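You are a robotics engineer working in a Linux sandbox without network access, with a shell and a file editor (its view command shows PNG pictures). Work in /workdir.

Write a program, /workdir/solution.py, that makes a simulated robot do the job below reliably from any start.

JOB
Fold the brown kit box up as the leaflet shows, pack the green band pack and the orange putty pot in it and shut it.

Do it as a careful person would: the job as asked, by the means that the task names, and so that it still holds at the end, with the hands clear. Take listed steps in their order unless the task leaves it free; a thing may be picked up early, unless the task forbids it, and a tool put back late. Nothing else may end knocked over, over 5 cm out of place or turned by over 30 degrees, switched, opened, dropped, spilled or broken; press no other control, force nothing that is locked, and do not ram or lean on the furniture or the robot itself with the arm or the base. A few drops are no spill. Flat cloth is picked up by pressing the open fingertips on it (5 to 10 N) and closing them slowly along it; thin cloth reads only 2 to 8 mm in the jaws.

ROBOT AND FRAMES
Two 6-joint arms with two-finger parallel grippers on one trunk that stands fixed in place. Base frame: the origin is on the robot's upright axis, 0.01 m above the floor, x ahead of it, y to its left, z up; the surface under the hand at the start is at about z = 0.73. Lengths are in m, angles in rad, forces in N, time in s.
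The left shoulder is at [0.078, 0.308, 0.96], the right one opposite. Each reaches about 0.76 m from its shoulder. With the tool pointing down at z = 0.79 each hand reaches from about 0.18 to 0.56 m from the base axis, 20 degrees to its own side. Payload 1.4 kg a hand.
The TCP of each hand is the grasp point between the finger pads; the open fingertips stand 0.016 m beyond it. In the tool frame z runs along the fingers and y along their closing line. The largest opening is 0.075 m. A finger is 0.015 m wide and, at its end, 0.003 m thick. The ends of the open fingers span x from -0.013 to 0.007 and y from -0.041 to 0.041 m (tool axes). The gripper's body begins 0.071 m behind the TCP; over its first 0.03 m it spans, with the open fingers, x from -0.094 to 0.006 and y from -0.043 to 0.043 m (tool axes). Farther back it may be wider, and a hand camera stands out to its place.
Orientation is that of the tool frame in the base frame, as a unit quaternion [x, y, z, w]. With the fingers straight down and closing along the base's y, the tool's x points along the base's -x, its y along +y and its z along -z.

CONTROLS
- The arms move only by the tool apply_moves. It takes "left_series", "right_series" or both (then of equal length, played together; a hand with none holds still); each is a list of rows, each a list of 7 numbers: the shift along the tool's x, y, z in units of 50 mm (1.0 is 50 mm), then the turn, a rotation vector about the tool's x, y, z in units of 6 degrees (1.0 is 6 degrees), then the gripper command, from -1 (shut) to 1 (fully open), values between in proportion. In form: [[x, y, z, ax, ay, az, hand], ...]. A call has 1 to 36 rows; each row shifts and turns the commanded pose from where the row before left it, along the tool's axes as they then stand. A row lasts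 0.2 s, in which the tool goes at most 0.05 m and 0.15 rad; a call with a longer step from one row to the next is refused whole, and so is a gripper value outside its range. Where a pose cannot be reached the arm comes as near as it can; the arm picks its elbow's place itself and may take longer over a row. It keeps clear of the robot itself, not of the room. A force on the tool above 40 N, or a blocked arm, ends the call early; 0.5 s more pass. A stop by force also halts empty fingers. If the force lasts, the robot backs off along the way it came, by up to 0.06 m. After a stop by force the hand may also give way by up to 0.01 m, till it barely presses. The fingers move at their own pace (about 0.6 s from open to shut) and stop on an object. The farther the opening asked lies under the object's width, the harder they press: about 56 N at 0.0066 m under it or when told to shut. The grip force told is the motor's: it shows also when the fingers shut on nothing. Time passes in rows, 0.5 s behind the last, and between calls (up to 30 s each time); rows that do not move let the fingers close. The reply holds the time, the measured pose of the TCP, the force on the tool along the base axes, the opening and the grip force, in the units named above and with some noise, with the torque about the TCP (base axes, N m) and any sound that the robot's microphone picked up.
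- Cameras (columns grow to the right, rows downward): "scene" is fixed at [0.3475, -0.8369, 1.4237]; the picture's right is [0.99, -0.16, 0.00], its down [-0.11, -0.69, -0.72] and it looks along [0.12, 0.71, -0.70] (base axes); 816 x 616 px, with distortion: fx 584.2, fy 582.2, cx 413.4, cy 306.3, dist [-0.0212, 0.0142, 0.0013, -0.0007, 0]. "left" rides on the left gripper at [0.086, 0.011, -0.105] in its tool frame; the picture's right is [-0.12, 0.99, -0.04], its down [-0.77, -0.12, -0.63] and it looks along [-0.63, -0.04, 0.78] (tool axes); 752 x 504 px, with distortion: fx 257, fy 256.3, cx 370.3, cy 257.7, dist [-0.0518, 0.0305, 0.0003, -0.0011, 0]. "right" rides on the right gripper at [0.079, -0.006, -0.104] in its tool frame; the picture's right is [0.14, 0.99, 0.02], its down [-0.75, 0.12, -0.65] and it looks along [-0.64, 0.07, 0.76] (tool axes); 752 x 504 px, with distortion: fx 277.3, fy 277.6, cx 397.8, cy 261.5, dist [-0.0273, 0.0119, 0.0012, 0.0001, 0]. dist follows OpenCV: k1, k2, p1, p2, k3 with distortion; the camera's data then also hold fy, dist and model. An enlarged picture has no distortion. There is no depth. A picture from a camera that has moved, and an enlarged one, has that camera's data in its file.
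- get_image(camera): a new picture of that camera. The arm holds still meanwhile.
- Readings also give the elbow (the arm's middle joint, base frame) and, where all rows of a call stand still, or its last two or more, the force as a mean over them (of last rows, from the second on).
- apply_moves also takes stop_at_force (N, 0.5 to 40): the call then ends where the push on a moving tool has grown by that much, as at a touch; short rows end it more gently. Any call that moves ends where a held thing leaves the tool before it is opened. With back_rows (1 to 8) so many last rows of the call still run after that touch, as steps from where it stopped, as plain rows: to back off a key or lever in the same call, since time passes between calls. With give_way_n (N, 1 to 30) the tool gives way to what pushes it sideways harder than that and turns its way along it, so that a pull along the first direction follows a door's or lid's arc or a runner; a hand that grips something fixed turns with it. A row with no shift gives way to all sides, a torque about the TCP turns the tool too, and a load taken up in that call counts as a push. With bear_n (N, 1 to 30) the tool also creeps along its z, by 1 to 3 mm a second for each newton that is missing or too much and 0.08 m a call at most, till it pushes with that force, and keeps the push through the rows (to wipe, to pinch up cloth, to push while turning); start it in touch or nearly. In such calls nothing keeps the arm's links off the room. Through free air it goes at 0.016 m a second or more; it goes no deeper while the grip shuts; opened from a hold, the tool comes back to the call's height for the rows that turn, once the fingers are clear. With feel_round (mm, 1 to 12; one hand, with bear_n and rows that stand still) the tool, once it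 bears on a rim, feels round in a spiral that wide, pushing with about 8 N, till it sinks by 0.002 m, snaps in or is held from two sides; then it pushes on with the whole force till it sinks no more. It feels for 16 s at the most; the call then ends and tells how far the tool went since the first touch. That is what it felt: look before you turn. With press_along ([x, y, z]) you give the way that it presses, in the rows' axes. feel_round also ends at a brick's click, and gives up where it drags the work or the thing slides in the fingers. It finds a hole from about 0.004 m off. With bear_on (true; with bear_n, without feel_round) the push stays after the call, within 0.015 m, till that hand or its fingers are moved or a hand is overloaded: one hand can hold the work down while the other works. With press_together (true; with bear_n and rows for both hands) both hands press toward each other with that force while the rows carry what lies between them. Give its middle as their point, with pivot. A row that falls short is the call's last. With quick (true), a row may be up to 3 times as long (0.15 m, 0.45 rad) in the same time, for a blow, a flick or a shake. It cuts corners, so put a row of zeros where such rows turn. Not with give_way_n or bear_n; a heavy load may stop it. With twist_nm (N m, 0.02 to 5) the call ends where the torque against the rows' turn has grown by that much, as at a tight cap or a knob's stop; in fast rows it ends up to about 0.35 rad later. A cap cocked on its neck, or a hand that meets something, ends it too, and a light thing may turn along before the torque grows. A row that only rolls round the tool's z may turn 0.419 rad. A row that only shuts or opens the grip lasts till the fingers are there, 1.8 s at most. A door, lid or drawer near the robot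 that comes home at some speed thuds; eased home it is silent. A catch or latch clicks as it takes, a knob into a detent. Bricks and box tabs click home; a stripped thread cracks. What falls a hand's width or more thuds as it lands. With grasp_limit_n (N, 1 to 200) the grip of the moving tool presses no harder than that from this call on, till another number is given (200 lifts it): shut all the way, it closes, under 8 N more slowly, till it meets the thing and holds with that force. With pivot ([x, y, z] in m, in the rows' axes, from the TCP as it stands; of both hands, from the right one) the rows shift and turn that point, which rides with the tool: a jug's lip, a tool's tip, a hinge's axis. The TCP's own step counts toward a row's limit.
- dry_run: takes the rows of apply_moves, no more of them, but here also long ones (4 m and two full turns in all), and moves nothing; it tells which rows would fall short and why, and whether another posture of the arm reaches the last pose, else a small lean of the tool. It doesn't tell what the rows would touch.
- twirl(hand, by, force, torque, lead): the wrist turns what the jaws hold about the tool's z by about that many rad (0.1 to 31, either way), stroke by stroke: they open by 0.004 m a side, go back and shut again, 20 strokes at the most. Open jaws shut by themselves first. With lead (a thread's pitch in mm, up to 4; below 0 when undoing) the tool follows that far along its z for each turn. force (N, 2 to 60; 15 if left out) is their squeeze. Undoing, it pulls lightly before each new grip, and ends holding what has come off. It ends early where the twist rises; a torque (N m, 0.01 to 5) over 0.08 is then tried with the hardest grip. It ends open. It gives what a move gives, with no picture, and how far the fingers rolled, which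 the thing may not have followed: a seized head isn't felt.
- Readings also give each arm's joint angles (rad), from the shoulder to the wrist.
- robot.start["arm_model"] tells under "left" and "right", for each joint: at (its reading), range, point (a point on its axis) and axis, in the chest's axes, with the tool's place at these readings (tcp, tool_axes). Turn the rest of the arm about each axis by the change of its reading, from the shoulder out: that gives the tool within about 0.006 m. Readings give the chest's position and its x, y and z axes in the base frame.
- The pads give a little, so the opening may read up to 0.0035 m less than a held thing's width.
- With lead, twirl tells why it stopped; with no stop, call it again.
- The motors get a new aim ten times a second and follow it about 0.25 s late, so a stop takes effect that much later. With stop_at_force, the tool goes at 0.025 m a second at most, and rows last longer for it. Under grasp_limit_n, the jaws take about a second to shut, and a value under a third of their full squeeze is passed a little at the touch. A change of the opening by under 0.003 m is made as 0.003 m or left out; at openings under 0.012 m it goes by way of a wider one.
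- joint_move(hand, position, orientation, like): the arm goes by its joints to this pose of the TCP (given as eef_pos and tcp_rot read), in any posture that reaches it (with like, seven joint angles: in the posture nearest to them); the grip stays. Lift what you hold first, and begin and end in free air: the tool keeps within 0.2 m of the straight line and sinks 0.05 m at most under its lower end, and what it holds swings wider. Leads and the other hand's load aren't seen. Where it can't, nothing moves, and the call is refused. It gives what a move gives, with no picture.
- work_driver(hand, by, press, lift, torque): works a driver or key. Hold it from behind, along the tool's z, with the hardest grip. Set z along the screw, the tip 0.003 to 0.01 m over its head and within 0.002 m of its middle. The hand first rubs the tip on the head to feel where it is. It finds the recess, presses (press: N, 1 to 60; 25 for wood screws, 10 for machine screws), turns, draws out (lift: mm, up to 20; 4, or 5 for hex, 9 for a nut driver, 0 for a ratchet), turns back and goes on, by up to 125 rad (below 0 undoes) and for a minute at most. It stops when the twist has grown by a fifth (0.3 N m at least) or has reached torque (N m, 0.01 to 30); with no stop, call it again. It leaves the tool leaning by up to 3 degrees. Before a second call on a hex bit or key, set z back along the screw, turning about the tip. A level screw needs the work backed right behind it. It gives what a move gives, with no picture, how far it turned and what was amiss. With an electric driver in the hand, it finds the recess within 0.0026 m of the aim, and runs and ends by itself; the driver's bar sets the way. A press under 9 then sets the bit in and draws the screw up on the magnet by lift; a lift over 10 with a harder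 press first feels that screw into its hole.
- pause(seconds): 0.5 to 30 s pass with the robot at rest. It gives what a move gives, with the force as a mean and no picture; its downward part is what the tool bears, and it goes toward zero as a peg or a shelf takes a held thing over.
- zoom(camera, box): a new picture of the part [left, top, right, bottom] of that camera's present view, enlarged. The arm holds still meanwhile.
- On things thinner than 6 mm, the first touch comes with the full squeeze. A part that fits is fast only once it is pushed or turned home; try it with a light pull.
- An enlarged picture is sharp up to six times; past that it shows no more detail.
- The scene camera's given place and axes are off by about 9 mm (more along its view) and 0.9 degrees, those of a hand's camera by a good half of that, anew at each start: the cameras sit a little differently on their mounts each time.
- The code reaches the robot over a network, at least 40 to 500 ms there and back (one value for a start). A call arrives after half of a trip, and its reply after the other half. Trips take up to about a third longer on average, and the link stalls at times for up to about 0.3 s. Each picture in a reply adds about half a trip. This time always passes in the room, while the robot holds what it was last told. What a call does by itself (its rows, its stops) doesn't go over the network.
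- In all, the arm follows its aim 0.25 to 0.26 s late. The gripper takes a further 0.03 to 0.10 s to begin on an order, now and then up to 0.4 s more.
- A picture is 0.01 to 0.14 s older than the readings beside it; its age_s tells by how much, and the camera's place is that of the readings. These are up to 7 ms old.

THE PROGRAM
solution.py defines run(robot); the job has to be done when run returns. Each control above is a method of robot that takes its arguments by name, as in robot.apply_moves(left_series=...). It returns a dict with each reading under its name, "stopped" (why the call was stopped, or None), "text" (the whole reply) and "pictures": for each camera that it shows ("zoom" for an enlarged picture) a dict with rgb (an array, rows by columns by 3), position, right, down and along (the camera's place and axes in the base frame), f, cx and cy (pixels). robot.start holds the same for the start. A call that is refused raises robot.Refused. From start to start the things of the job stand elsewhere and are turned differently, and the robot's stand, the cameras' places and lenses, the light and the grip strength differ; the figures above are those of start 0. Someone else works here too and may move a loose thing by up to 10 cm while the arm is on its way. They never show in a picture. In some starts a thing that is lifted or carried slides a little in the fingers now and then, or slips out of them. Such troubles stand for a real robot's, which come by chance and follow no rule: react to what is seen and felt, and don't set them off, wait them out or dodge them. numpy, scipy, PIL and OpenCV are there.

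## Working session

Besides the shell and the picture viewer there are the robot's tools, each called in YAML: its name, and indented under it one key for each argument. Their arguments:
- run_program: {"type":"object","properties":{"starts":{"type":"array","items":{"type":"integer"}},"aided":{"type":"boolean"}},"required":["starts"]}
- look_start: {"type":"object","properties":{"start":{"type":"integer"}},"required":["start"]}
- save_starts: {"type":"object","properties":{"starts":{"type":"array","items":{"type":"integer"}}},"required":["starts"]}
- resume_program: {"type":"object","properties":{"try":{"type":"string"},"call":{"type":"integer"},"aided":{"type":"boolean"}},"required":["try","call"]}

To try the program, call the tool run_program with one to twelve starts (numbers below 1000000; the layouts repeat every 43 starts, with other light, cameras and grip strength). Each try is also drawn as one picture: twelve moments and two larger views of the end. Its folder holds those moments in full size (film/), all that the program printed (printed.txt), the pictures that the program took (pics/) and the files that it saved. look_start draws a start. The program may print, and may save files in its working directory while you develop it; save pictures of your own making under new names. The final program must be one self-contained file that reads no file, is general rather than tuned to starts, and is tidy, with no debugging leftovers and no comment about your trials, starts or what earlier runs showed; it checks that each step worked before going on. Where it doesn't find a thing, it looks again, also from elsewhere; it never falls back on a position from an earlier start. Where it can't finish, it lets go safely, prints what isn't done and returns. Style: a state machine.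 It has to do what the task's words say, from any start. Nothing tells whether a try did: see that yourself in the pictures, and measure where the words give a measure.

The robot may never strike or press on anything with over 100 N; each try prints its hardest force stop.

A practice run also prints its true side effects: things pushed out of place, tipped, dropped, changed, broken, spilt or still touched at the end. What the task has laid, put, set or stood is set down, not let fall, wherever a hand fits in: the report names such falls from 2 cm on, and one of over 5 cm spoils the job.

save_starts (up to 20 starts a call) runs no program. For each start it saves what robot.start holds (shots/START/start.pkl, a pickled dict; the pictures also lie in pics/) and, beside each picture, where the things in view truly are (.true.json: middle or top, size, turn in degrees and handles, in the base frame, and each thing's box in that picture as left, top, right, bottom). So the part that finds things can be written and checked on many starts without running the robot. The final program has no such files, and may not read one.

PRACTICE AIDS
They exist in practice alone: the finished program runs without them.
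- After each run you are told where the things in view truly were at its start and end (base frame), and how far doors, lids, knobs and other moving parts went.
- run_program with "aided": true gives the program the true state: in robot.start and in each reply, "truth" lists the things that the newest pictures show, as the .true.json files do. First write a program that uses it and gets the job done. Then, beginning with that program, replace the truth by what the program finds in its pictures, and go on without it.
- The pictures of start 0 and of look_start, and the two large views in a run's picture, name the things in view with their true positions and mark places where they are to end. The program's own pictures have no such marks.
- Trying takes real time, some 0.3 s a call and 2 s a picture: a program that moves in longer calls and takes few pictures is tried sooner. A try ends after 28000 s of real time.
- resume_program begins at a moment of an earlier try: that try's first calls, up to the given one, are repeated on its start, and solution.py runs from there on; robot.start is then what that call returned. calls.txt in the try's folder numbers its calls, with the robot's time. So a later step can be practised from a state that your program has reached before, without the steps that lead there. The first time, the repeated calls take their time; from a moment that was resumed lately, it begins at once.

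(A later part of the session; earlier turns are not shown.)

```bash
cd /workdir; cat src/d_fit.py src/e_room.py src/f_rig.py
```

```text
# ----------------------------------------------------------------------------
# Fitting the folded box to pictures
# ----------------------------------------------------------------------------

def edge_samples():
    """Points along the panels' edges: panel, place, outward normal, and which hinge it is."""
    rows = []
    for number, (name, panel) in enumerate(PANELS.items()):
        for a, b in zip(panel.outline, np.roll(panel.outline, -1, 0)):
            count = int(np.linalg.norm(b - a) / (4 * MM))
            normal = np.cross(unit(b - a), Z)
            if count < 3 or (name != "floor" and normal @ panel.outward < -0.999):
                continue
            hinges = [i for i, child in enumerate(PANELS.values())
                      if child.parent == name and normal @ child.outward > 0.999]
            for share in (np.arange(count) + 0.5) / count:
                point = a + (b - a) * share
                if name == "inner" and normal[1] > 0.9 and 33 * MM < abs(point[0]) < 66 * MM:
                    point = point + 3 * MM * Y
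                rows.append((number, point, normal, hinges[0] if hinges else 0))
    for x in np.r_[-65:-33:2.5, 35:67:2.5]:
        rows.append((0, np.array([x, 74.3, 0]) * MM, Y, -1))
    return [np.array(column) for column in zip(*rows)]


EDGE_PANEL, EDGE_POINT, EDGE_NORMAL, EDGE_HINGE = edge_samples()


def carried_by():
    """Which hinges (columns) move which panel (rows)."""
    table = np.zeros((len(PANELS), len(HINGES)))
    for row, name in enumerate(PANELS):
        while name != "floor":
            table[row, HINGES.index(name)] = 1
            name = PANELS[name].parent
    return table


CARRIED = carried_by()


def card_depths(frames, rays, margin):
    """For each panel and ray from the camera: at which multiple of the ray it is hit, or inf."""
    depths = np.full((len(frames), len(rays)), np.inf)
    for number, (pose, panel) in enumerate(zip(frames, PANELS.values())):
        eye, local = inverse(pose)[:3, 3], rays @ pose[:3, :3]
        normals = np.cross(unit(np.roll(panel.outline, -1, 0) - panel.outline), Z)
        limits = np.r_[(normals * panel.outline).sum(1) + margin, HALF_CARD, HALF_CARD]
        normals = np.vstack([normals, Z, -Z])
        rate = local @ normals.T + 1e-12
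        reach = (limits - normals @ eye) / rate
        enter = np.where(rate < 0, reach, 0).max(1)
        hit = enter < np.where(rate > 0, reach, np.inf).min(1)
        depths[number, hit] = enter[hit]
    return depths


class Sketch:
    """The edges of the box that a view should show."""

    def __init__(self, view, box_in_camera, angles):
        self.frames = np.array([box_in_camera @ f for f in panel_frames(angles).values()])
        rot = self.frames[EDGE_PANEL, :3, :3]
        points = np.einsum("nij,nj->ni", rot, EDGE_POINT) + self.frames[EDGE_PANEL, :3, 3]
        outward, face = np.einsum("nij,nj->ni", rot, EDGE_NORMAL), rot[:, :, 2]
        along = np.cross(face, outward)
        side = unit(np.cross(along, points))
        side *= np.sign((side * outward).sum(1) + 1e-12)[:, None]
        cut, slot = EDGE_HINGE == 0, EDGE_HINGE < 0
        lift = (side * face).sum(1)
        offset = np.where(cut[:, None], face * np.sign(lift)[:, None], side) * HALF_CARD
        scale = view.focal[0] / np.maximum(points[:, 2], 0.01)
        own = np.arange(len(PANELS))[:, None]
        own = (own == EDGE_PANEL) | ((own == EDGE_HINGE) & (EDGE_HINGE > 0))
        covered = np.where(own, np.inf, card_depths(self.frames, points, MM)).min(0)
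        covered = (1 - covered) * np.linalg.norm(points, axis=1) > 3 * MM
        beyond = points + offset + side * (3 / scale + MM)[:, None]
        free = np.isinf(card_depths(self.frames, beyond, 0).min(0))
        free &= np.isinf(card_depths(self.frames, beyond + side * 3 * MM, 0).min(0))
        towards = -face * np.sign((face * points).sum(1))[:, None] * HALF_CARD
        child = self.frames[np.maximum(EDGE_HINGE, 0), :3, 2]
        corner = (face + child) / np.maximum(1 + (face * child).sum(1), 0.7)[:, None]
        inner = (face * points).sum(1) < 0
        both = inner == ((child * points).sum(1) < 0)
        crease = np.where(inner[:, None], corner, -unit(corner)) * HALF_CARD
        offset = np.where(((EDGE_HINGE > 0) & both)[:, None], crease, offset)
        offset = np.where(slot[:, None], towards, offset)
        points = points + offset
        pixels = view.pixels(points)
        tangent = view.pixels(points + along * MM) - pixels
        normal = unit(tangent[:, ::-1] * [1, -1])
        normal *= np.sign(((view.pixels(points + side * MM) - pixels) * normal).sum(1))[:, None]
        other = np.where(slot[:, None], points + outward * 2.2 * MM, points - 2 * offset)
        width = np.abs(((view.pixels(other) - pixels) * normal).sum(1))
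        bend = np.abs(np.r_[0, list(angles.values())])[np.maximum(EDGE_HINGE, 0)]
        keep = ~covered & (points[:, 2] > 0.03) & view.inside(pixels, 5)
        keep &= (np.abs(points[:, :2]).max(1) < 1.7 * points[:, 2]) & (cut | slot | (bend > 30))
        keep &= sample(view.hidden, pixels) == 0
        self.points, self.pixels, self.normal = points[keep], pixels[keep], normal[keep]
        self.panel, self.free, self.slot = EDGE_PANEL[keep], (free & ~slot)[keep], slot[keep]
        self.crease = (EDGE_HINGE > 0)[keep]
        self.width = np.where(slot | (cut & ((outward * points).sum(1) < 0)), width, 0)[keep]
        self.scale = scale[keep]
        self.weight = np.minimum(np.linalg.norm(tangent, axis=1)[keep], 1.0)


def edge_strength(view, sketch, reach):
    """How much the picture looks like each sketched edge, at steps of a pixel across it."""
    steps = np.arange(-reach, reach + 1)[None, :, None]

    def colour(shift):
        shift = np.reshape(shift, (-1, 1, 1))
        return sample(view.smooth, sketch.pixels[:, None] + sketch.normal[:, None] * (steps + shift))

    def warmth(rgb):
        return np.log(rgb[..., 0] / rgb[..., 2])

    within, beyond = colour(-3 - sketch.width), colour(3)
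    before, after = colour(-1), colour(1)
    step = warmth(within) - warmth(beyond)
    rise = (after - before)[..., 2] / beyond[..., 2]
    return np.maximum(rise, 0) * (step > 0.15) * (beyond[..., 2] > 1.1 * within[..., 2]) * sketch.free[:, None] * 3


def fit_box(belief, views, rounds=8):
    """Updates the belief from pictures; gives the share of sketched outline that was found."""
    size = len(belief.mean)
    play = np.tile([0.0004] * 3 + [0.003] * 3, len(views))
    prior = np.r_[belief.mean, np.zeros(len(play))]
    cov = np.zeros((len(prior),) * 2)
    cov[:size, :size], cov[size:, size:] = belief.cov, np.diag(play ** 2)
    scales = np.sqrt(np.diag(cov))
    stiffness = np.linalg.inv(cov / np.outer(scales, scales)) / np.outer(scales, scales)
    state = prior.copy()
    for turn in range(rounds):
        parts, shares = [], []
        for number, view in enumerate(views):
            own = size + 6 * number + np.arange(6)
            camera, camera_slopes = belief.camera(view)
            camera = camera @ twist(state[own])
            sketch = Sketch(view, inverse(camera) @ belief.box, belief.angles)
            if len(sketch.points) < 10:
                shares.append((0, 0))
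                continue
            pull = np.stack([((view.pixels(sketch.points + d * 1e-5) - sketch.pixels)
                              * sketch.normal).sum(1) * 1e5 for d in np.eye(3)], 1) @ camera[:3, :3].T
            wrench = np.c_[pull, np.cross(apply(camera, sketch.points), pull)]
            slopes = np.zeros((len(pull), len(state)))
            slopes[:, :size] = -wrench @ camera_slopes
            slopes[:, own] = -wrench @ twist_columns(camera[:3, :3], camera[:3, 3])
            slopes[:, belief.part["box"]] = wrench @ twist_columns(np.eye(3), belief.box[:3, 3])
            hinges = np.array([twist_columns(f[:3, :3], apply(f, PANELS[n].hinge))[:, 3:] @ PANELS[n].axis
                               for n, f in zip(HINGES, camera @ sketch.frames[1:])]).T
            slopes[:, belief.part["angles"]] = np.radians(wrench @ hinges) * CARRIED[sketch.panel]
            spread = np.sqrt(((slopes @ cov) * slopes).sum(1))
            spread = np.minimum(spread, 20) * 0.55 ** turn + 0.4 + 0.3 * MM * sketch.scale
            reach = int(min(2.5 * spread.max(), 50)) + 2
            strength = edge_strength(view, sketch, reach)
            steps = np.arange(-reach, reach + 1)
            liked = strength * np.exp(-0.5 * (steps / (2 * spread[:, None] + 1)) ** 2)
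            peak = (strength[:, 1:-1] >= strength[:, :-2]) & (strength[:, 1:-1] >= strength[:, 2:])
            best, rows = (liked[:, 1:-1] * peak).argmax(1) + 1, np.arange(len(pull))
            low, top, high = (strength[rows, best + k] for k in (-1, 0, 1))
            miss = steps[best] + np.clip((low - high) / np.minimum(2 * (low - 2 * top + high), -1e-6), -1, 1)
            noise = 1.0 + 0.9 * MM * sketch.scale
            trust = np.clip((top - 0.1) / 0.3, 0, 1) * sketch.weight / noise ** 2
            parts.append((slopes, miss, trust, spread))
            met = (top > 0.15) & (np.abs(miss) < 1 + MM * sketch.scale)
            shares.append(((met * sketch.weight)[sketch.free].sum(), sketch.weight[sketch.free].sum()))
            view.debug = sketch, miss, top, met
        if not parts:
            return shares
        slopes, miss, trust, spread = (np.concatenate(p) for p in zip(*parts))
        change = np.zeros(len(state))
        for slack in (3, 2, 1.4):
            weight = trust / (1 + ((miss - slopes @ change) / (slack * spread)) ** 2) ** 2
            normal = stiffness + slopes.T @ (slopes * weight[:, None])
            change = np.linalg.solve(normal, slopes.T @ (weight * miss) + stiffness @ (prior - state))
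        state = state + change
        belief.mean = state[:size].copy()
    posterior = np.linalg.inv(normal * np.outer(scales, scales)) * np.outer(scales, scales)
    belief.cov = (posterior + posterior.T)[:size, :size] / 2
    return shares


# ----------------------------------------------------------------------------
# Room to move
# ----------------------------------------------------------------------------

DIRECTIONS = np.array([heading(137.5 * i) * np.sqrt(1 - z * z) + z * Z
                       for i, z in enumerate(np.linspace(0.005, 0.995, 90))] + [X, Y, Z])
AMPLE, TIGHT, ARM_CLEARANCE = 20 * MM, -2 * MM, 15 * MM
HOPELESS = -60 * MM
FINGER_PARTS = 6


def extents(parts, directions):
    along = parts.transpose(1, 0, 2).astype(np.float32) @ directions
    return along.min(0), along.max(0)


def distances(these, those):
    """The gaps between two sets of convex pieces that are given by their extents."""
    return np.maximum(these[0][:, None] - those[1], those[0] - these[1][:, None]).max(2)


class Space:
    """What one arm has to keep clear of: the box, and convex pieces with the distances to be kept."""

    def __init__(self, hand, offsets, box, angles, pieces, touching):
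        self.hand, self.offsets, self.box, self.angles, self.touching = hand, offsets, box, angles, touching
        self.directions = np.vstack([DIRECTIONS, box[:3, :2].T]).T.astype(np.float32)
        self.pieces = extents(np.array([piece for piece, _ in pieces]), self.directions)
        self.needs = np.array([np.broadcast_to(need, 2) for _, need in pieces]).T
        self.folded = functools.lru_cache(50)(self.fold)

    def fold(self, changes):
        """The extents of all pieces with the box so folded, and the distances that each arm part keeps."""
        frames = panel_frames({**self.angles, **dict(changes)})
        slabs = np.array([apply(self.box @ frames[name], panel.slab) for name, panel in PANELS.items()])
        fingers = [-1 if name in self.touching or pose[2, 2] > 0.99 > 100 * pose[2, 3] else 5 * MM
                   for name, pose in frames.items()]
        needs = np.c_[[fingers, [4 * MM] * len(PANELS)], self.needs]
        others = len(hand_parts(0.0)) + len(LINK_PARTS) - FINGER_PARTS
        return (np.concatenate([extents(slabs, self.directions), self.pieces], 1),
                np.repeat(needs, (FINGER_PARTS, others), 0))

    def reach(self, pose):
        """The joints for a pose, and their margins to the limits, counted like distances."""
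        joints, stretch = solve_joints(self.hand, pose)
        both = np.array([joints, joints + self.offsets])
        margins = np.minimum(both - JOINT_LOW, JOINT_HIGH - both).min(0)
        return joints, np.append(margins * 0.1, stretch) - 5 * MM

    def rooms(self, pose, gap, angles=()):
        """The spare distances of the arm at this pose: to its limits, to the table and to each piece."""
        joints, margins = self.reach(pose)
        parts = arm_parts(self.hand, pose, round(gap, 3), joints)
        pieces, needs = self.folded(tuple(dict(angles).items()))
        self.last = distances(extents(parts, self.directions), pieces) - needs
        return np.r_[margins, parts[4:, :, 2].min() - self.box[2, 3] - 6 * MM, self.last.min(0)]

    def room(self, pose, gap):
        return self.rooms(pose, gap).min()

    def sweep(self, corners):
        """The poses along straight lines in joint space."""
        for a, b in zip(corners, corners[1:]):
            count = int(np.abs((b - a) * [3, 3, 2, 1.5, 1.5, 1]).max() / 0.13) + 1
            for share in np.arange(1, count + 1) / count:
                yield forward(self.hand, a + (b - a) * share)

    def route(self, start, goal, gap):
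        """Poses that lead through free air from start to goal."""
        def joints(pose):
            return solve_joints(self.hand, pose)[0]

        ends = joints(start), joints(goal)
        ends_room = [min(self.room(pose, gap), 10 * MM) - 3 * MM for pose in (start, goal)]

        def shortfall(pose):
            return min(10 * MM, *(room + 0.1 * np.linalg.norm(pose[:3, 3] - end[:3, 3])
                                  for room, end in zip(ends_room, (start, goal)))) - self.room(pose, gap)

        def detours():
            yield []
            for height in (0.03, 0.06, 0.1, 0.15):
                over = [joints(shifted(pose, height * Z)) for pose in (start, goal)]
                yield from (over[:1], over[1:], over)
            chance = np.random.default_rng(0)
            for spread in np.linspace(0.1, 0.6, 400):
                share = chance.random()
                yield [end + (PARKED[self.hand] - end) * share * chance.random(6) + chance.normal(0, spread / 2, 6)
                       for end in ends]

        for detour in detours():
            corners = [ends[0], *detour, ends[1]]
            if all(shortfall(pose) <= 0 for pose in self.sweep(corners)):
                return list(self.sweep(corners))[:-1] + [goal]
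        raise Trouble("the %s arm finds no free way" % self.hand)


PARKED = {"left": np.array([0.7, -0.05, 0.2, 1.2, 0.0, 0.0]),
          "right": np.array([-0.7, -0.05, 0.2, 1.2, 0.0, 0.0])}


class Option:
    """One way to use a hand: a plan that is made from numbers between bounds, and the room that it has.

    The plan's stands are the space, pose, opening and folds at which it needs room, and any command
    that goes beyond the pose.
    """

    def __init__(self, family, shares):
        make, bounds, stands = self.family = family
        self.shares = np.clip(shares, 0, 1)
        self.plan = make(*(low + share * (high - low) for (low, high), share in zip(bounds, self.shares)))
        self.poses, rooms = [], []
        for space, pose, gap, angles, *commands in stands(self.plan):
            rooms += [space.rooms(pose, gap, angles)] + [space.reach(c)[1] + 4 * MM for c in commands]
            self.poses += [(p, round(gap, 3)) for p in (pose, *commands)]
        self.rooms = np.concatenate(rooms)

    def extents(self):
        parts = np.concatenate([arm_parts(self.plan.hand, *pose) for pose in self.poses])
        return extents(parts, DIRECTIONS.T.astype(np.float32))


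class Team:
    """An option for one hand, or one for each hand."""

    def __init__(self, options, pair_cost=None):
        self.options, self.pair_cost = options, pair_cost
        self.plans = [option.plan for option in options]
        self.shares = np.concatenate([option.shares for option in options])
        rooms, costs = [option.rooms for option in options], [plan.cost for plan in self.plans]
        if len(options) == 2:
            apart = distances(*(option.extents for option in options)).min(1)
            rooms.append(apart.reshape(len(options[0].poses), -1).min(1) - ARM_CLEARANCE)
            costs.append(pair_cost(*self.plans) if pair_cost else 0)
        rooms = np.concatenate(rooms)
        self.room = rooms.min()
        self.misfit = np.r_[0.08 * np.maximum(1 - rooms / AMPLE, 0) ** 2, np.sqrt(np.add(costs, MM))]
        self.cost = self.misfit @ self.misfit

    def changed(self, change):
        changes = np.split(change, [len(self.options[0].shares)])
        return Team([Option(option.family, option.shares + part) if part.any() else option
                     for option, part in zip(self.options, changes)], self.pair_cost)

    def improved(self, steps):
        """The team after some damped Gauss-Newton steps."""
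        if not steps or not len(self.shares):
            return self
        nudges = np.where(self.shares < 0.5, 0.01, -0.01)
        slopes = np.array([self.changed(nudge).misfit - self.misfit for nudge in np.diag(nudges)]).T / nudges
        slopes[:, (self.shares % 1 == 0) & (self.misfit @ slopes * nudges > 0)] = 0
        for damping in (1, 8, 60, 400):
            normal = slopes.T @ slopes + damping * self.cost * np.eye(len(nudges))
            better = self.changed(-np.linalg.solve(normal, self.misfit @ slopes))
            if better.cost < 0.99 * self.cost:
                return better.improved(steps - 1)
        return self


def cheapest(teams, count):
    return sorted(teams, key=lambda team: team.cost)[:count]


def best_team(firsts, seconds=(), pair_cost=None, seed=0):
    """Searches families of options, for one hand or for two, for the most room at the least cost."""
    chance = np.random.default_rng(seed)

    def draw(families, count, kept, steps):
        for family in families:
            drawn = chance.normal(0.5, 0.3, (count if family[1] else 1, len(family[1])))
            for team in cheapest([Team([Option(family, shares)]) for shares in drawn], kept):
                if team.room > HOPELESS:
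                    yield team.improved(steps)

    teams = list(draw(firsts, 8, 2, 1))
    if seconds:
        teams = [Team(first.options + second.options, pair_cost) for second in draw(seconds, 120, 12, 1)
                 for first in teams if first.plans[0].hand != second.plans[0].hand]
    for kept, steps in ((10, 1), (4, 3), (2, 10)):
        teams = [team.improved(steps) for team in cheapest(teams, kept)]
    return cheapest(teams, 1)[0] if teams else None


def roomiest(*search):
    """The plans of the best team that has room."""
    for seed in range(4):
        team = best_team(*search, seed=seed)
        if team and team.room > TIGHT:
            log('roomiest', round(team.room * 1000, 1), round(team.cost * 1000), *(o.plan for o in team.options))
            return team.plans
    log('WHY', team and (round(team.room * 1000, 1), [(o.plan, why(o)) for o in team.options]))
    raise Trouble("the hands have no room for the next step")


# ----------------------------------------------------------------------------
# Moving and looking
# ----------------------------------------------------------------------------

OPEN, SHUT = 0.075, 0.0
GUARD = 22
OTHER = {"left": "right", "right": "left"}


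class Trouble(Exception):
    """A step did not work."""


class Rig:
    """Drives the robot in true base-frame poses, and keeps the belief up to date."""

    def __init__(self, robot):
        self.robot = robot
        self.reply = robot.start
        self.belief = Belief(robot.start)
        self.scene = View("scene", robot.start["pictures"]["scene"])
        self.command = {hand: self.read(hand) for hand in HANDS}
        self.opening = {hand: self.gap(hand) for hand in HANDS}
        self.heard = ""
        self.obstacles = {}
        self.hold = None

    def call(self, control, **arguments):
        reply = getattr(self.robot, control)(**arguments)
        if "left_eef_pos" in reply:
            self.reply = reply
            self.heard += reply["text"].lower()
        return reply

    def read(self, hand):
        return frame(Rotation.from_quat(self.reply[hand + "_tcp_rot"]).as_matrix(),
                     self.reply[hand + "_eef_pos"])

    def gap(self, hand):
        return self.reply[hand + "_finger_gap"]

    def pose(self, hand):
        return self.belief.true_pose(hand, self.read(hand))

    def aim(self, hand):
        return self.belief.true_pose(hand, self.command[hand])

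    def lag(self, hand):
        """How far the fingertips are from where they are told to be."""
        return apply(self.read(hand), TIP) - apply(self.command[hand], TIP)

    def rows(self, goals, step):
        """Cuts goals into rows: for each hand its read pose and opening."""
        now, rows = {hand: (self.command[hand], self.opening[hand]) for hand in goals[0]}, []
        for goal in goals:
            ends, count = dict(now), 1
            for hand, end in goal.items():
                pose, opening = now[hand]
                if np.isscalar(end):
                    now[hand] = ends[hand] = pose, end
                    continue
                end, wanted = end if isinstance(end, tuple) else (end, opening)
                ends[hand] = within_reach(hand, self.belief.read_pose(hand, end)), wanted
                way = inverse(pose) @ ends[hand][0]
                turn = np.linalg.norm(rotvec(way[:3, :3])) / min(0.145, 12 * step)
                count = max(count, int(max(np.linalg.norm(way[:3, 3]) / step, turn,
                                           abs(wanted - opening) / step)) + 1)
            rows += [{hand: (blend(pose, ends[hand][0], share), opening + (ends[hand][1] - opening) * share)
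                      for hand, (pose, opening) in now.items()} for share in np.arange(1, count + 1) / count]
            now = ends
        return rows

    def move_together(self, goals, step=0.045, **options):
        """Takes the hands through goals; each gives a hand a pose, an opening, or both."""
        rows = self.rows(goals, step)
        for first in range(0, len(rows), 36):
            series = {hand + "_series": [] for hand in goals[0]}
            for row in rows[first:first + 36]:
                for hand, (pose, opening) in row.items():
                    way = inverse(self.command[hand]) @ pose
                    series[hand + "_series"].append([float(v) for v in (
                        *(way[:3, 3] / 0.05), *(np.degrees(rotvec(way[:3, :3])) / 6),
                        np.clip(2 * opening / OPEN - 1, -1, 1))])
                    self.command[hand], self.opening[hand] = pose, opening
            reply = self.call("apply_moves", **series, **options)
            if reply["stopped"] or "out of reach" in reply["text"]:
                self.command.update({hand: self.read(hand) for hand in goals[0]})
                raise Trouble("a move was cut short")

    def move(self, hand, path, step=0.045, **options):
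        self.move_together([{hand: goal} for goal in path], step, **options)

    @property
    def table(self):
        return self.belief.box[2, 3] - HALF_CARD

    def space(self, hand, touching=(), alone=False, box=None):
        """The space for an arm: beside the other one as it stands, or alone."""
        other = OTHER[hand]
        pieces = [(block(*PLATFORM), 10 * MM), *self.obstacles.values()]
        if not alone:
            pieces += [(part, ARM_CLEARANCE) for part in arm_parts(other, self.pose(other), self.gap(other))]
        offsets = solve_joints(hand, self.read(hand))[0] - solve_joints(hand, self.pose(hand))[0]
        return Space(hand, offsets, self.belief.box if box is None else box, self.belief.angles, pieces, touching)

    def travel(self, hand, goal, gap):
        route = self.space(hand).route(self.aim(hand), goal, gap)
        self.opening[hand] = gap
        self.move(hand, route, grasp_limit_n=200)

    def park(self, hand):
        goal = forward(hand, PARKED[hand])
        if np.abs(self.aim(hand) - goal).max() > 0.02:
            self.travel(hand, goal, self.opening[hand])

    def settle(self, hand, pose, step=0.015):
        """Goes to a pose in free air and makes up for the arm's lag; gives the amount made up."""
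        self.move(hand, [pose], step, stop_at_force=GUARD)
        trim = -0.7 * np.clip(self.lag(hand), -4 * MM, 4 * MM)
        self.move(hand, [shifted(pose, trim)], step)
        return trim

    def bearing(self, hand):
        return self.reply[hand + "_ft_force"][2]

    def land(self, hand, pose):
        """Lowers the fingertips at this pose till they touch."""
        trim = self.settle(hand, shifted(pose, 6 * MM * Z)) * [1, 1, 0]
        for depth in np.arange(1, 14, 1.7) * MM:
            self.move(hand, [shifted(pose, trim - depth * Z)], 0.004)
            if self.bearing(hand) > (6 if self.lag(hand)[2] > 3 * MM else 8):
                self.where(hand)
                return
        raise Trouble("the fingertips met nothing")

    def felt_height(self, hand, tip, height):
        """Takes in that this point of the tool touches at this height in the box's frame."""
        point = apply(self.pose(hand), tip)
        slopes = np.r_[Z, np.cross(point, Z)] @ self.belief.tool_slopes(hand, self.read(hand))
        slopes[self.belief.part["box"]] -= np.r_[Z, np.cross(point - self.belief.box[:3, 3], Z)]
        miss = height - apply(inverse(self.belief.box), point)[2] - 0.07 * MM * self.bearing(hand)
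        log('felt', round(miss * 1000, 1))
        if abs(miss) > 7 * MM:
            raise Trouble("the fingertips came down on something else")
        self.belief.measure(slopes, miss, 0.4 * MM)

    def picture(self, name):
        """A hand camera's picture, or the scene camera's enlarged round the box; arms masked."""
        if name == "scene":
            frames = panel_frames(self.belief.angles)
            corners = np.vstack([apply(frames[n], panel.outline) for n, panel in PANELS.items()])
            camera = self.belief.camera(self.scene)[0]
            pixels = self.scene.pixels(apply(inverse(camera) @ self.belief.box, corners))
            low = np.clip(pixels.min(0) - 35, 0, self.scene.size - 60)
            high = np.clip(pixels.max(0) + 35, 60, self.scene.size)
            reply = self.call("zoom", camera=name, box=[int(v) for v in (*low, *high)])
            view = View(name, reply["pictures"]["zoom"])
        else:
            view = View(name, self.call("get_image", camera=name)["pictures"][name])
        self.mask_robot(view)
        return view

    def mask_robot(self, view):
        parts = [block(*PLATFORM)]
        for hand in HANDS:
            links, own = self.belief.links(hand, self.read(hand)), hand_parts(self.gap(hand))
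            parts += [apply(self.pose(hand), p) for p in (own[:-2] if hand == view.name else own)]
            parts += [apply(links[index], p) for index, p in LINK_PARTS]
        to_camera = inverse(self.belief.camera(view)[0])
        view.hide([apply(to_camera, part) for part in parts])

    def look(self, *names):
        views = [self.picture(name) for name in names]
        return fit_box(self.belief, views)
```

```bash
cd /workdir; cat src/g_strokes.py; cat exp/harness.py exp/e15.py exp/e17.py exp/e18.py
```

```text
# ----------------------------------------------------------------------------
# Strokes: where a hand is, in the box's frame, at each angle of the panel that it folds
# ----------------------------------------------------------------------------

PLAY = 4 * MM
FINGER = 3 * MM
AJAR = 0.04
FRONT = ("front", "rim", "inner")
FRONT_EARS = ("near front ear", "far front ear")
ROLLED = {"front": 89, "rim": 57, "inner": 122, "near": 88, "far": 88, "near front ear": 90, "far front ear": 90}
COVER = ("back", "lid", "flap")
LID = ("lid",)


class Hold:
    """Shut fingers that press flat card onto the table."""

    touching = ()
    height, gap = HALF_CARD, SHUT

    def __init__(self, hand, force, folds, x, y, yaw, lean_x, lean_y):
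        self.folds = folds
        rot = spin((-lean_y, lean_x, 0), 1) @ attitude(yaw)
        self.hand, self.force, self.spot, self.tip = hand, force, np.array([x, y, 0]), lowest_tip(rot)
        self.local = tip_pose(self.spot + self.height * Z, rot, self.tip)
        self.cost = (5 + (lean_x ** 2 + lean_y ** 2) / 160) * MM

    def __repr__(self):
        return f"Hold {self.hand} {(self.spot[:2]*1000).round()} lean {np.degrees(-self.local[:2,2]).round()} x {self.local[:2,0]}"

    def hover(self, box):
        return shifted(box @ self.local, 0.03 * Z), SHUT

    def stands(self, box):
        yield box @ self.local, SHUT, (), pressing(self.hand, box @ self.local, -self.force * Z, self.tip)
        yield *self.hover(box), ()
        if self.folds:
            yield box @ self.local, SHUT, self.folds


class Peer:
    """An open hand that shows its camera a target from above."""

    touching = ()

    def __init__(self, hand, target, turn, sway, height, back, lean, higher):
        way = unit((target - SHOULDER[hand]) * [1, 1, 0])
        bearing = np.degrees(np.arctan2(way[1], way[0]))
        rot = spin(way, sway) @ attitude(bearing + turn, bearing + 180, lean)
        self.hand, self.pose = hand, tip_pose(target - way * back + (height + higher) * Z, rot)
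        self.cost = (abs(back) + higher) / 10 + abs(lean) * 0.1 * MM

    def __repr__(self):
        return "Peer"

    def stands(self, box):
        return [(self.pose, OPEN, ())]


class Stroke:
    """The jaws stand across the hinge of a base panel; the outer finger is the one beyond it."""

    radius = 38 * MM
    pushes = 0.0
    berth, lift = 8 * MM, 0.04

    def __init__(self, stages, base, hand, flip, pitch, along):
        self.stages, self.base, self.hand, self.flip, self.along = stages, PANELS[base], hand, flip, along
        across = flip * self.base.outward
        self.upright = spin(self.base.outward, pitch) @ np.array([np.cross(Z, across), across, -Z]).T
        self.cost = pitch ** 2 / 130 * MM + abs(along) * 0.03
        self.text = f"{type(self).__name__} {hand} {base} at{along*1000:.0f} f{flip:.0f} p{pitch:.0f}"

    def __repr__(self):
        return self.text + f" g{(getattr(self,'gap',0) or 0)*1000:.0f}"

    def attitude(self, lean):
        return spin(self.base.axis, lean) @ self.upright

    def outer_tip(self, gap):
        return lowest_tip(self.upright, self.flip * gap / 2)

    def inner_tip(self, gap):
        return self.outer_tip(-gap)

    def command(self, box, angle, force):
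        """The pose and opening under which the working finger pushes with this force."""
        point, rot, gap, way = self.station(angle)
        pose = box @ tip_pose(point + way * [1, 1, 0] * PLAY * min(force, 1), rot, self.tip(gap))
        return pressing(self.hand, pose, box[:3, :3] @ way * force, self.tip(gap)), gap

    def clear(self, box, angle, back, up=0.0):
        """The pose and opening with the working finger drawn back from the card."""
        point, rot, gap, way = self.station(angle)
        return box @ tip_pose(point - unit(way * [1, 1, 0]) * back + up * Z, rot, self.tip(gap)), gap

    def stands(self, box):
        for angle, force in self.stages:
            yield *self.clear(box, angle, 0), self.angles(angle), self.command(box, angle, force)[0]
        for stand in (self.hover(box, 0), self.hover(box)):
            yield *stand, self.angles(self.stages[0][0])

    def hover(self, box, up=0.035):
        return self.clear(box, self.stages[0][0], self.berth, up)

    def progress(self, box, pose, gap, near):
        tip, angles = apply(inverse(box) @ pose, self.tip(gap)), near + np.arange(-40, 41)
        misses = [np.linalg.norm(point + way * [1, 1, 0] * PLAY - tip)
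                  for point, _, _, way in map(self.station, angles)]
        return angles[np.argmin(misses)], min(misses)


class Push(Stroke):
    """The outer finger carries the edge of the last of some hinged panels up and over."""

    def __init__(self, stages, hinges, keys, depth, hand, flip, pitch, along, gap, lean=-7):
        super().__init__(stages, hinges[-1], hand, flip, pitch, along)
        self.lean, self.gap, self.hinges, self.depth = lean, gap, hinges, depth
        self.pushes = stages[0][1]
        self.keys, self.tip = np.array(keys, float), self.outer_tip
        self.touching = hinges
        if hinges == LID:
            self.touching, self.berth, self.lift = COVER, 25 * MM, 0.1

    def angles(self, angle):
        return {name: np.interp(angle, self.keys.sum(1), key) for name, key in zip(self.hinges, self.keys.T)}

    def station(self, angle):
        pose, rot = panel_frame(self.hinges[-1], self.angles(angle)), self.attitude(self.lean)
        edge = apply(pose, self.base.spot(self.base.length, self.along, -HALF_CARD))
        depth = np.interp(angle, (60, 90), (min(self.depth, 14 * MM), 14 * MM))
        point = edge - depth * spin(self.base.axis, max(angle, 90 + self.lean)) @ self.base.outward
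        return point, rot, self.gap, spin(self.base.axis, max(angle, 90 - angle / 3)) @ Z


class Prise(Push):
    """The outer fingertip presses against the cut edge of flat card and lifts it by friction."""

    def station(self, angle):
        return *super().station(angle)[:3], spin(self.base.axis, 90 + max(angle - 16, -angle / 4)) @ Z


class Poke(Stroke):
    """The tips of shut fingers follow the outside of back wall, lid and flap; the keys' numbers stand for angles.

    A key is a panel, the tips' distances in mm from its hinge and off its outer face, the three
    angles, the hand's lean to the front and its force.
    """

    touching = COVER

    def __init__(self, keys, gap, hand, flip, pitch, along, sway):
        super().__init__([(number, key[-1]) for number, key in enumerate(keys)], "lid", hand, flip, pitch, along)
        self.keys, self.gap, self.sway = keys, gap, sway
        self.cost += abs(along) * 0.3 + sway ** 2 * 10 * MM
        self.text += f' s{sway:.1f}'

    def tip(self, gap):
        return TIP - self.flip * gap / 2 * Y

    def between(self, number, column):
        first = min(int(number), len(self.keys) - 2)
        a, b = (np.array(column(key), float) for key in self.keys[first:first + 2])
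        return a + (b - a) * (number - first)

    def angles(self, number):
        return dict(zip(COVER, self.between(number, lambda key: key[3])))

    def station(self, number):
        def spot(key):
            pose = panel_frame(key[0], self.angles(number))
            point = apply(pose, PANELS[key[0]].spot(key[1] * MM, 0, -key[2] * MM - HALF_CARD - FINGER))
            return point + self.along * X, pose[:3, 2]

        point, way = self.between(number, spot)
        lean = self.between(number, lambda key: key[4])
        return point, self.attitude(lean) @ spin(Y, self.sway * (abs(lean) - 30)), self.gap, way

    def hover(self, box, up=0.035):
        return self.clear(box, 0, 0, up)

    def leg(self, first, last):
        """The stages from one key to another."""
        return [(number, self.between(number, lambda key: key[5])) for number in np.arange(first, last + 0.1, 0.25)]


class Tuck(Stroke):
    """The straight edge of the outer finger takes an ear round; it starts low, to spare the side."""

    radius = 42 * MM

    def __init__(self, stages, ear, side_angle, hand, pitch, lean, turn):
        self.name, self.ear, self.side = ear, PANELS[ear], PANELS[ear].parent
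        flip = PANELS[self.side].axis @ self.ear.outward
        super().__init__(stages, self.side, hand, flip, flip * pitch, 0.0)
        self.touching, self.tip, self.side_angle = (ear, self.side), self.outer_tip, side_angle
        self.lean, self.turned = lean, spin(Z, -flip * turn) @ self.upright
        self.cost += abs(turn) * 0.2 * MM + (lean + 9) * MM
        self.text += f" t{turn:.0f} l{lean:.0f}"

    def angles(self, angle):
        rest = self.side_angle
        return {self.side: np.interp(angle, (0, 15, 60, 100), (rest, 86, 84, rest)), self.name: angle}

    def station(self, angle):
        pose = panel_frame(self.name, self.angles(angle))
        way, outward = pose[:3, 2], pose[:3, :3] @ self.ear.outward
        rot = spin(self.base.axis, np.interp(angle, (110, 155), (self.lean, 6))) @ self.turned
        height = np.interp(angle, (20, 60, 125, 155), (20 * MM, 28 * MM, 18 * MM, 14 * MM))
        length = (0.048 - height) / -rot[2, 2]
        edge = np.array([(0.007, self.flip * back * (FINGER + 0.2 * up), TIP[2] - up)
                         for up in (length, 0) for back in (0, 1)])
        edge = (edge - self.tip(0)) @ rot.T
        spot = apply(pose, self.ear.spot(self.radius, 0, -HALF_CARD) + 20 * MM * self.base.outward)
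        point = np.linalg.solve([way, outward, Z], [way @ spot - (edge @ way).max(),
                                                    outward @ (spot - edge[0]), height])
        return point, rot, AJAR, way

    def hover(self, box, up=0.06):
        overhang = min(up, 0.035) / np.tan(np.radians(self.side_angle))
        return self.clear(box, self.stages[0][0], 11 * MM + overhang, up)


class Roll(Push):
    """The inner finger takes the inner wall over and down while the outer one backs the front wall."""

    def __init__(self, stages, keys, hand, flip, pitch, along, lean):
        super().__init__(stages, FRONT, keys, None, hand, flip, pitch, along, None, lean)
        self.tip, self.touching = self.inner_tip, FRONT + FRONT_EARS

    def station(self, angle):
        pose = panel_frame("inner", self.angles(angle))
        lean = self.lean * np.interp(angle, (90, 150, 180, 235, 268), (0.5, 1, 1, 0.45, 0))
        across = spin(self.base.axis, lean) @ Y
        point = apply(pose, self.base.spot(np.interp(angle, (215, 250), (39 * MM, 30 * MM)), self.along, -HALF_CARD))
        point = point + across * np.interp(angle - lean, (150, 200), (FINGER, 0))
        wall = PANELS["front"].hinge[1] + HALF_CARD + np.interp(angle, (90, 150, 200, 250), (50 * MM, 25 * MM, 14 * MM, 3 * MM))
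        way = spin(self.base.axis, np.interp(angle, (90, 130, 150, 200, 270), (90, 150, 180, 180, 240))) @ Z
        return point, self.attitude(lean), np.clip((wall - point[1]) / across[1], 13 * MM, OPEN), way


class Clasp(Stroke):
    """The jaws pinch the rolled wall together."""

    def __init__(self, hand, flip, pitch, along):
        super().__init__((), "inner", hand, flip, pitch, along)
        self.touching, self.pitch = FRONT + FRONT_EARS, pitch

    def pose(self, box, up=0.0):
        return box @ tip_pose((self.along, 78 * MM, 32 * MM + up), self.attitude(-1))

    def stands(self, box):
        return [(self.pose(box, up), 0.02, ROLLED) for up in (0, 0.04)]


class Chock(Hold):
    """Shut fingers stand on the floor against the foot of the inner wall."""

    def __init__(self, hand, force, x, *attitude):
        super().__init__(hand, force, (), x, 0.06, *attitude)
        fingers = apply(self.local, hand_parts(SHUT)[:2])
        self.slack = 73.5 * MM - fingers[:, :4, 1].max()
        self.cost = self.cost / 3 + 3 * max(fingers[..., 1].max() - fingers[:, :4, 1].max(), 0)

    def stands(self, box):
        return [(shifted(pose, -5 * MM * box[:3, 1]), gap, ROLLED, *commands) for pose, gap, _, *commands in super().stands(box)]


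class Press(Hold):
    """The flat ends of shut fingers press on the ridge of the rolled wall."""

    height = 57.5 * MM

    def __init__(self, hand, force, x, *attitude):
        super().__init__(hand, force, (), x, 0.075, *attitude)
        rot = self.local[:3, :3]
        self.touching, self.tip, self.local = FRONT + FRONT_EARS, TIP, tip_pose(self.spot + self.height * Z, rot)
        breadth = np.abs(rot[1, :2]) @ (11 * MM, 2 * FINGER)
        self.cost = self.cost / 2 + 4 * (12.6 * MM - breadth) + 0.1 * max(abs(rot[1, 2]) - 0.3, 0)


class Grip(Stroke):
    """The jaws hold a wall upright by its faces."""

    def __init__(self, wall, hand, flip, pitch, along):
        super().__init__((), wall, hand, flip, pitch, along)
        self.touching = (wall,)

    def pose(self, box, out=0.0, up=0.0):
        return box @ tip_pose(self.base.spot(out, self.along, 26 * MM + up), self.upright)

    def hover(self, box, up=0.045):
        return self.pose(box, 6 * MM, up), AJAR

    def stands(self, box):
        return [(*self.hover(box, up), ()) for up in (0, 0.045)]


class Clamp(Stroke):
    """The jaws hold the box by the top of its finished front wall, leaning away from the lid."""

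    touching = FRONT + FRONT_EARS
    force, tip, gap = 3, TIP, 0.032

    def __init__(self, folds, hand, flip, pitch, along, lean):
        super().__init__((), "front", hand, flip, pitch, along)
        self.folds, self.spot = folds, np.array([along, 78 * MM, 42 * MM])
        self.local = tip_pose(self.spot, self.attitude(-lean))
        self.cost += lean * 0.3 * MM
        self.text += f" l{lean:.0f}"

    def hover(self, box):
        return shifted(box @ self.local, 0.04 * Z), self.gap

    def stands(self, box):
        return [(box @ self.local, self.gap, self.folds), (*self.hover(box), ())]


class Carry:
    """The jaws take an item by its sides and set it down level in one half of the box."""

    touching = ()

    def __init__(self, item, hand, half, flip, about, turn, pitch, roll, x, y, twist):
        self.item, self.hand, self.half = item, hand, half
        rot = spin(Z, flip + turn) @ spin(X, roll) @ spin(Y, pitch) @ DOWN
        self.wide, self.slack = min(item.size[1] + 22 * MM, OPEN), item.size[1] + 10 * MM
        low = rot @ (lowest_tip(rot, -np.sign(rot[2, 1]) * self.wide / 2) - TIP)
        self.local = tip_pose(-low[2] * Z + rot[:, 2] * [1, 1, 0] * 9 * MM, rot, TIP - 4 * MM * X * (1 - abs(rot[2, 0])))
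        self.local[2, 3] = -(rot @ TIP + low)[2]
        self.place = frame(spin(Z, about + twist), (half * x, y, HALF_CARD))
        self.cost = (pitch ** 2 / 130 + roll ** 2 / 8) * MM
        self.text = f"Carry {hand} {item.name} h{half} t{flip+turn:.0f} p{pitch:.0f} r{roll:.0f} {x*1000:.0f},{y*1000:.0f} {about+twist:.0f}"

    def __repr__(self):
        return self.text

    def taking(self, up):
        return shifted(self.item.pose @ self.local, up * Z)

    def setting(self, box, up):
        return shifted(box @ self.place @ self.local, up * Z)

    def stands(self, box):
        for up in (3 * MM, 0.07):
            yield self.taking(up), self.wide, ()
            yield self.setting(box, up), self.slack, ()


import pickle, os, time, traceback, copy, base64
np.set_printoptions(precision=1,suppress=True,linewidth=200)
VERB=1;SHOW=None
_log=open('log.txt','w');_N=[0];_T={}
def log(*a): print(f'#{_N[0]}',*a,file=_log,flush=True)
_NAMES={'right side':'near','left side':'far','back wall':'back','front wall':'front','wall top':'rim','inner wall':'inner','lid':'lid','lid flap':'flap','right lid wing':'near wing','left lid wing':'far wing','right back ear':'near back ear','left back ear':'far back ear','right front ear':'near front ear','left front ear':'far front ear','brown kit box':'B'}
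def _short(n): return ''.join(w[0] for w in n.split()) if ' ' in n else n
_S={}
def _new(n,v):
    if abs(_S.get(n,0)-v)>2: _S[n]=v;return True
def _truth(r):
    T={}
    for t in r.get('truth') or []:
        n=t['name'].replace('brown kit box ','');T[_NAMES.get(n,n)]=t
    return T
_call=Rig.call
def call(self,control,**a):
    r=_call(self,control,**a);_N[0]+=1
    if control in('get_image','zoom'): _T.update(_truth(r))
    elif control!='dry_run':
        ex=[l for l in r['text'].split('\n') if not l.startswith(('left_','right_','time_s','chest','left joints','right joints'))]
        if ex or r['stopped']: log('TEXT',r['stopped'],ex)
    return r
Rig.call=call
def where(self,*hands):
    if not VERB or self.opening[hands[0]]==0 and self.gap(hands[0])<.001: return
    Bi=inverse(self.belief.box)
    for h in hands: log(f't{self.reply["time_s"]}',h,'tip',apply(Bi@self.pose(h),TIP)*1000,'lag',Bi[:3,:3]@self.lag(h)*1000,'F',Bi[:3,:3]@self.reply[h+'_ft_force'],'gap',round(self.gap(h)*1000,1),self.reply[h+'_gripper_force'],'tilt',np.degrees((Bi@self.pose(h))[:2,2]*-1))
Rig.where=where
def _vget(self):
    d={k:v for k,v in self.__dict__.items() if k not in('smooth','debug','rgb','hidden')}
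    d['jpg']=cv2.imencode('.jpg',self.rgb,[cv2.IMWRITE_JPEG_QUALITY,96,cv2.IMWRITE_JPEG_SAMPLING_FACTOR,cv2.IMWRITE_JPEG_SAMPLING_FACTOR_444])[1];d['hid']=cv2.imencode('.png',self.hidden)[1];return d
def _vset(d):
    v=View.__new__(View);d=dict(d);v.rgb=cv2.imdecode(d.pop('jpg'),1);v.hidden=cv2.imdecode(d.pop('hid'),0);v.__dict__.update(d);v.smooth=cv2.GaussianBlur(v.rgb.astype(np.float32),(0,0),0.8)+8;return v
_fit=fit_box
def fit_box(belief,views,*a,**k):
    pickle.dump(dict(belief=copy.deepcopy(belief.__dict__),views=[_vget(v) for v in views],truth=dict(_T),a=a,k=k),open(f'fit{_N[0]:03d}.pkl','wb'))
    out=_fit(belief,views,*a,**k);A=belief.angles
    s=' '.join(f"{_short(n)}={A[n]:.0f}"+(f"~{belief.doubt(n):.0f}" if belief.doubt(n)>2 else '')+(f"/{_T[n]['now']:.0f}" if n in _T else '') for n in HINGES if _new(n,_T.get(n,{}).get('now',A[n])) or n in _T and abs(A[n]-_T[n]['now'])>3)
    b=_T.get('B')
    log('fit',' '.join(f'{v.name[0]}{m:.0f}/{t:.0f}' for v,(m,t) in zip(views,out)),'box',(belief.box[:3,3]*1000).round(0),f'{belief.yaw:.1f}',*(['d',((belief.box[:3,3]-b['centre'])*1000).round(0),round((belief.yaw-b['yaw'])%360-180),f"tilt{b['tilt']}" if b['tilt'] else ''] if b else []),s)
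    _T.clear()
    return out
class _P(pickle.Pickler):
    def persistent_id(s,o):
        if o is _ROBOT[0]: return ('robot',)
        if isinstance(o,View): return ('view',_vget(o))
        if isinstance(o,type) and globals().get(o.__name__) is o and o.__module__==__name__: return ('cls',o.__name__)
class _U(pickle.Unpickler):
    def persistent_load(s,p): return _ROBOT[0] if p[0]=='robot' else _vset(p[1]) if p[0]=='view' else globals()[p[1]]
_ROBOT=[None]
def save(obj,tag=''):
    with open(f'ck{_N[0]:03d}.pkl','wb') as f: _P(f).dump((obj,_N[0]))
    log('CHECKPOINT',tag)
def restore(robot,path):
    _ROBOT[0]=robot;obj,_N[0]=_U(open('/workdir/runs/'+path,'rb')).load();return obj
def peek(rig,*names):
    """a fit that starts from the true angles"""
    views=[rig.picture(n) for n in names or ['scene']]
    for n in HINGES:
        if n in _T and abs(_T[n]['now']-rig.belief.angles[n])>1: rig.belief.expect(n,_T[n]['now'],1)
    fit_box(rig.belief,views)
def run(robot):
    _ROBOT[0]=robot
    try: main(robot)
    except Exception: log(traceback.format_exc())
def ang(g,*cams):
    for c in cams: g.call('get_image',camera=c)
    s=' '.join(f"{_short(n)}={_T[n]['now']:.1f}" for n in HINGES if n in _T and _new(n,_T[n]['now']));_T.clear();log(f't{g.reply["time_s"]}',s)
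YI=[.103,.11,.12,.222,.085,.21,.125,.195,.14,.12,.125,.153,.175,.14,.085,.195,.13,.16,.18,.17]
CEN=[[0.387, -0.178], [0.369, -0.184], [0.436, -0.22], [0.425, -0.093], [0.43, -0.198], [0.433, -0.054], [0.45, -0.13], [0.295, -0.149], [0.279, -0.178], [0.403, -0.193], [0.431, -0.194], [0.347, -0.08], [0.48, -0.078], [0.397, -0.136], [0.313, -0.18], [0.433, -0.085], [0.294, -0.101], [0.291, -0.082], [0.348, -0.077], [0.326, -0.054]]
def seed(robot):
    g=Hands(robot);T=_truth(robot.start);t=T['B'];b=g.belief
    b.expect_box(*t['centre'][:2],t['yaw']%360-180,.01,2);b.mean[2]=.74
    fit_box(b,[g.picture('scene')])
    fy=apply(b.box,[[.085,.19,0],[-.085,.19,0]])[:,1].max();by=apply(b.box,[0,-.333,0])[1]
    g.yi=fy=YI[int(np.argmin([np.hypot(*(np.array(c)-t['centre'][:2])) for c in CEN]))]
    g.obstacles['left']=(block((0,1),(fy+.005,1),(0,g.table+.125)),(-.02,0));g.obstacles['right']=(block((.2,1),(-1,by),(0,g.table+.13)),(-.02,0))
    for h in HANDS: g.calibrate(h)
    return g
Rig.look=peek
Rig.hold=None
def fine(g,cam,*names):
    g.call('get_image',camera=cam);log('A',*(f"{_short(n)}={_T[n]['now']:.1f}" for n in names or FRONT+('near','far') if n in _T));_T.clear()
class Item:
    def __init__(s,name,t,g):
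        s.name=name;s.round=name=='pot';s.size=np.array((56,56,24) if s.round else(100,46,18))*MM
        s.pose=frame(spin(Z,t['yaw']),(*t['centre'][:2],g.table+.01))
def why(o):
    out=[]
    for k,(sp,pose,gap,an,*c) in enumerate(o.family[2](o.plan)):
        r=sp.rooms(pose,gap,an).min();i,j=np.unravel_index(sp.last.argmin(),sp.last.shape);q,m=sp.reach(pose);m=m.min();mc=min([sp.reach(x)[1].min()+.004 for x in c]+[1])
        if min(r,mc)<.003: out.append(f"{k}:{min(r,mc)*1000:.0f} "+('cmd' if mc<r else f'q{np.degrees(q).round()}' if m<=r else f"p{i}-{(list(PANELS)+list('P0123456789abcdefghijklmnopqrstuvwxyz'*9))[j]}" if sp.last.min()<=r else 'table'))
    return out
FLOOR=((-65,65),(-65,65))
KEYS=[(0,0,0),(5,20,15),(10,42,20),(30,43,20),(65,44,20),(90,50,22)]
def steps(g):
    S=[]
    for s in('far','near'):
        S+=[lambda s=s:g.prise((s,),[(0,),(180,)],FLOOR),lambda s=s:g.push((s,),[(0,),(180,)],FLOOR,142)]
    S.append(lambda:g.shift(['near','far'],frame(spin(Z,12),(.385,g.yi-.25,g.belief.box[2,3]))))
    wide=((-76,76),(-200,170))
    for e in('far back ear','near back ear','far front ear','near front ear'): S.append(lambda e=e:g.tuck(e,wide,124))
    sp=((-65,65),(-65,0))
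    S+=[lambda:g.prise(FRONT,KEYS,sp,8,70),lambda:g.push(FRONT,KEYS,sp,140,6),lambda:g.roll(((-65,65),(-200,0)))]
    return S
def main(robot):
    g=seed(robot) if 'FAKE' in globals() or not CK else restore(robot,CK)
    for i,f in list(enumerate(steps(g)))[getattr(g,'step',0):]:
        globals()['VERB']=i>8
        f();g.step=i+1;save(g,g.step)
def main(robot):
    g=restore(robot,CK);h='left';o='right';b=g.belief;g.call('pause',seconds=.5);yy=b.box[:3,1]
    N=('back','lid','flap','near wing','far wing','near back ear')
    def swing(keys,angles):
        s,=roomiest(g.families(Swing,([(a,1) for a in angles],keys),[['right'],SIGNS],[PITCH,(-.05,.05)]));g.home_in(o,s.hover);g.lower(s);return s
    now=[b.angles[n] for n in BACK];st=sum(now)
    s=swing([(*now,22,-28),(4,30,22,-35),(22,40,22,-58),(38,32,128,-58),(90,30,128,-35)],(st,62,70,120))
    for a0,a1 in((st,45),(45,62),(62,70),(70,95),(95,120)):
        g.work(s,[(a,np.interp(a,(25,60,70,120),(1.5,.5,.7,2))) for a in np.linspace(a0,a1,6)],.02);log(g.lag(o)*1000);fine(g,o,*N)
    g.call('pause',seconds=4);fine(g,h,*N)
    g.work(s,[(a,0) for a in np.linspace(120,70,6)],.02);g.move(o,[s.clear(b.box,70,bk,up) for bk,up in((.05,.0),(.1,.08))],.02)
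    g.lift_off();g.look('left');g.park(h);g.look('scene');save(g)
    now=[b.angles[n] for n in BACK];st=sum(now);assert now[0]>40
    s=swing([(*now,40,-45),(80,40,45,-25),(87,55,42,-20),(90,70,38,-15),(90,90,35,-10)],(st,120,180))
    for a0,a1 in((st,120),(120,142),(142,160),(160,170),(170,180)):
        g.move(o,[s.command(b.box,a,.5) for a in np.linspace(a0,a1,6)],.012);log(g.lag(o)*1000,g.bearing(o));fine(g,'scene',*N)
    save(g)
    g.move(o,[s.command(b.box,180,10)],.012);g.call('pause',seconds=4);log(g.lag(o)*1000,g.bearing(o));fine(g,'scene',*N)
    g.move(o,[s.clear(b.box,180,0,up) for up in(0,.06)],.012);fine(g,o,*N);g.park(o);g.call('pause',seconds=20);fine(g,'scene',*N)
def item(g,n):
    t=dict(band=dict(centre=[.548,.026],yaw=94),pot=dict(centre=[.583,-.101],yaw=0))[n];return Item(n,t,g)
def steps(g):
    K=[(0,),(180,)];b=g.belief
    def pack2():
        h=g.pack(item(g,'band'),SIGNS);g.pack(item(g,'pot'),[-h]);g.look('right','scene')
    return [lambda:g.push(('flap',),K,((-65,65),(-230,-160)),115,6),
     *[lambda e=e:g.tuck(e,((-65,65),(-20,55)),152) for e in('far back ear','near back ear')],
     lambda:g.shift(['near','far'],frame(spin(Z,0),(.37,g.yi-.18,b.box[2,3]))),
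     lambda:g.prise(LID,K,((-45,45),(20,50)),7,40),g.raise_back,pack2,g.shut_lid]
def main(robot):
    g=restore(robot,CK);g.call('pause',seconds=.5);globals()['TIGHT']=-.008;g.obstacles['right'][0][:,2]=np.minimum(g.obstacles['right'][0][:,2],g.table+.07)
    for i,f in list(enumerate(steps(g)))[getattr(g,'step2',0):]:
        globals()['VERB']=i>3
        f();g.step2=i+1;save(g,g.step2)
    for h in HANDS: g.park(h)
    g.call('pause',seconds=20);fine(g,'scene',*HINGES)
```

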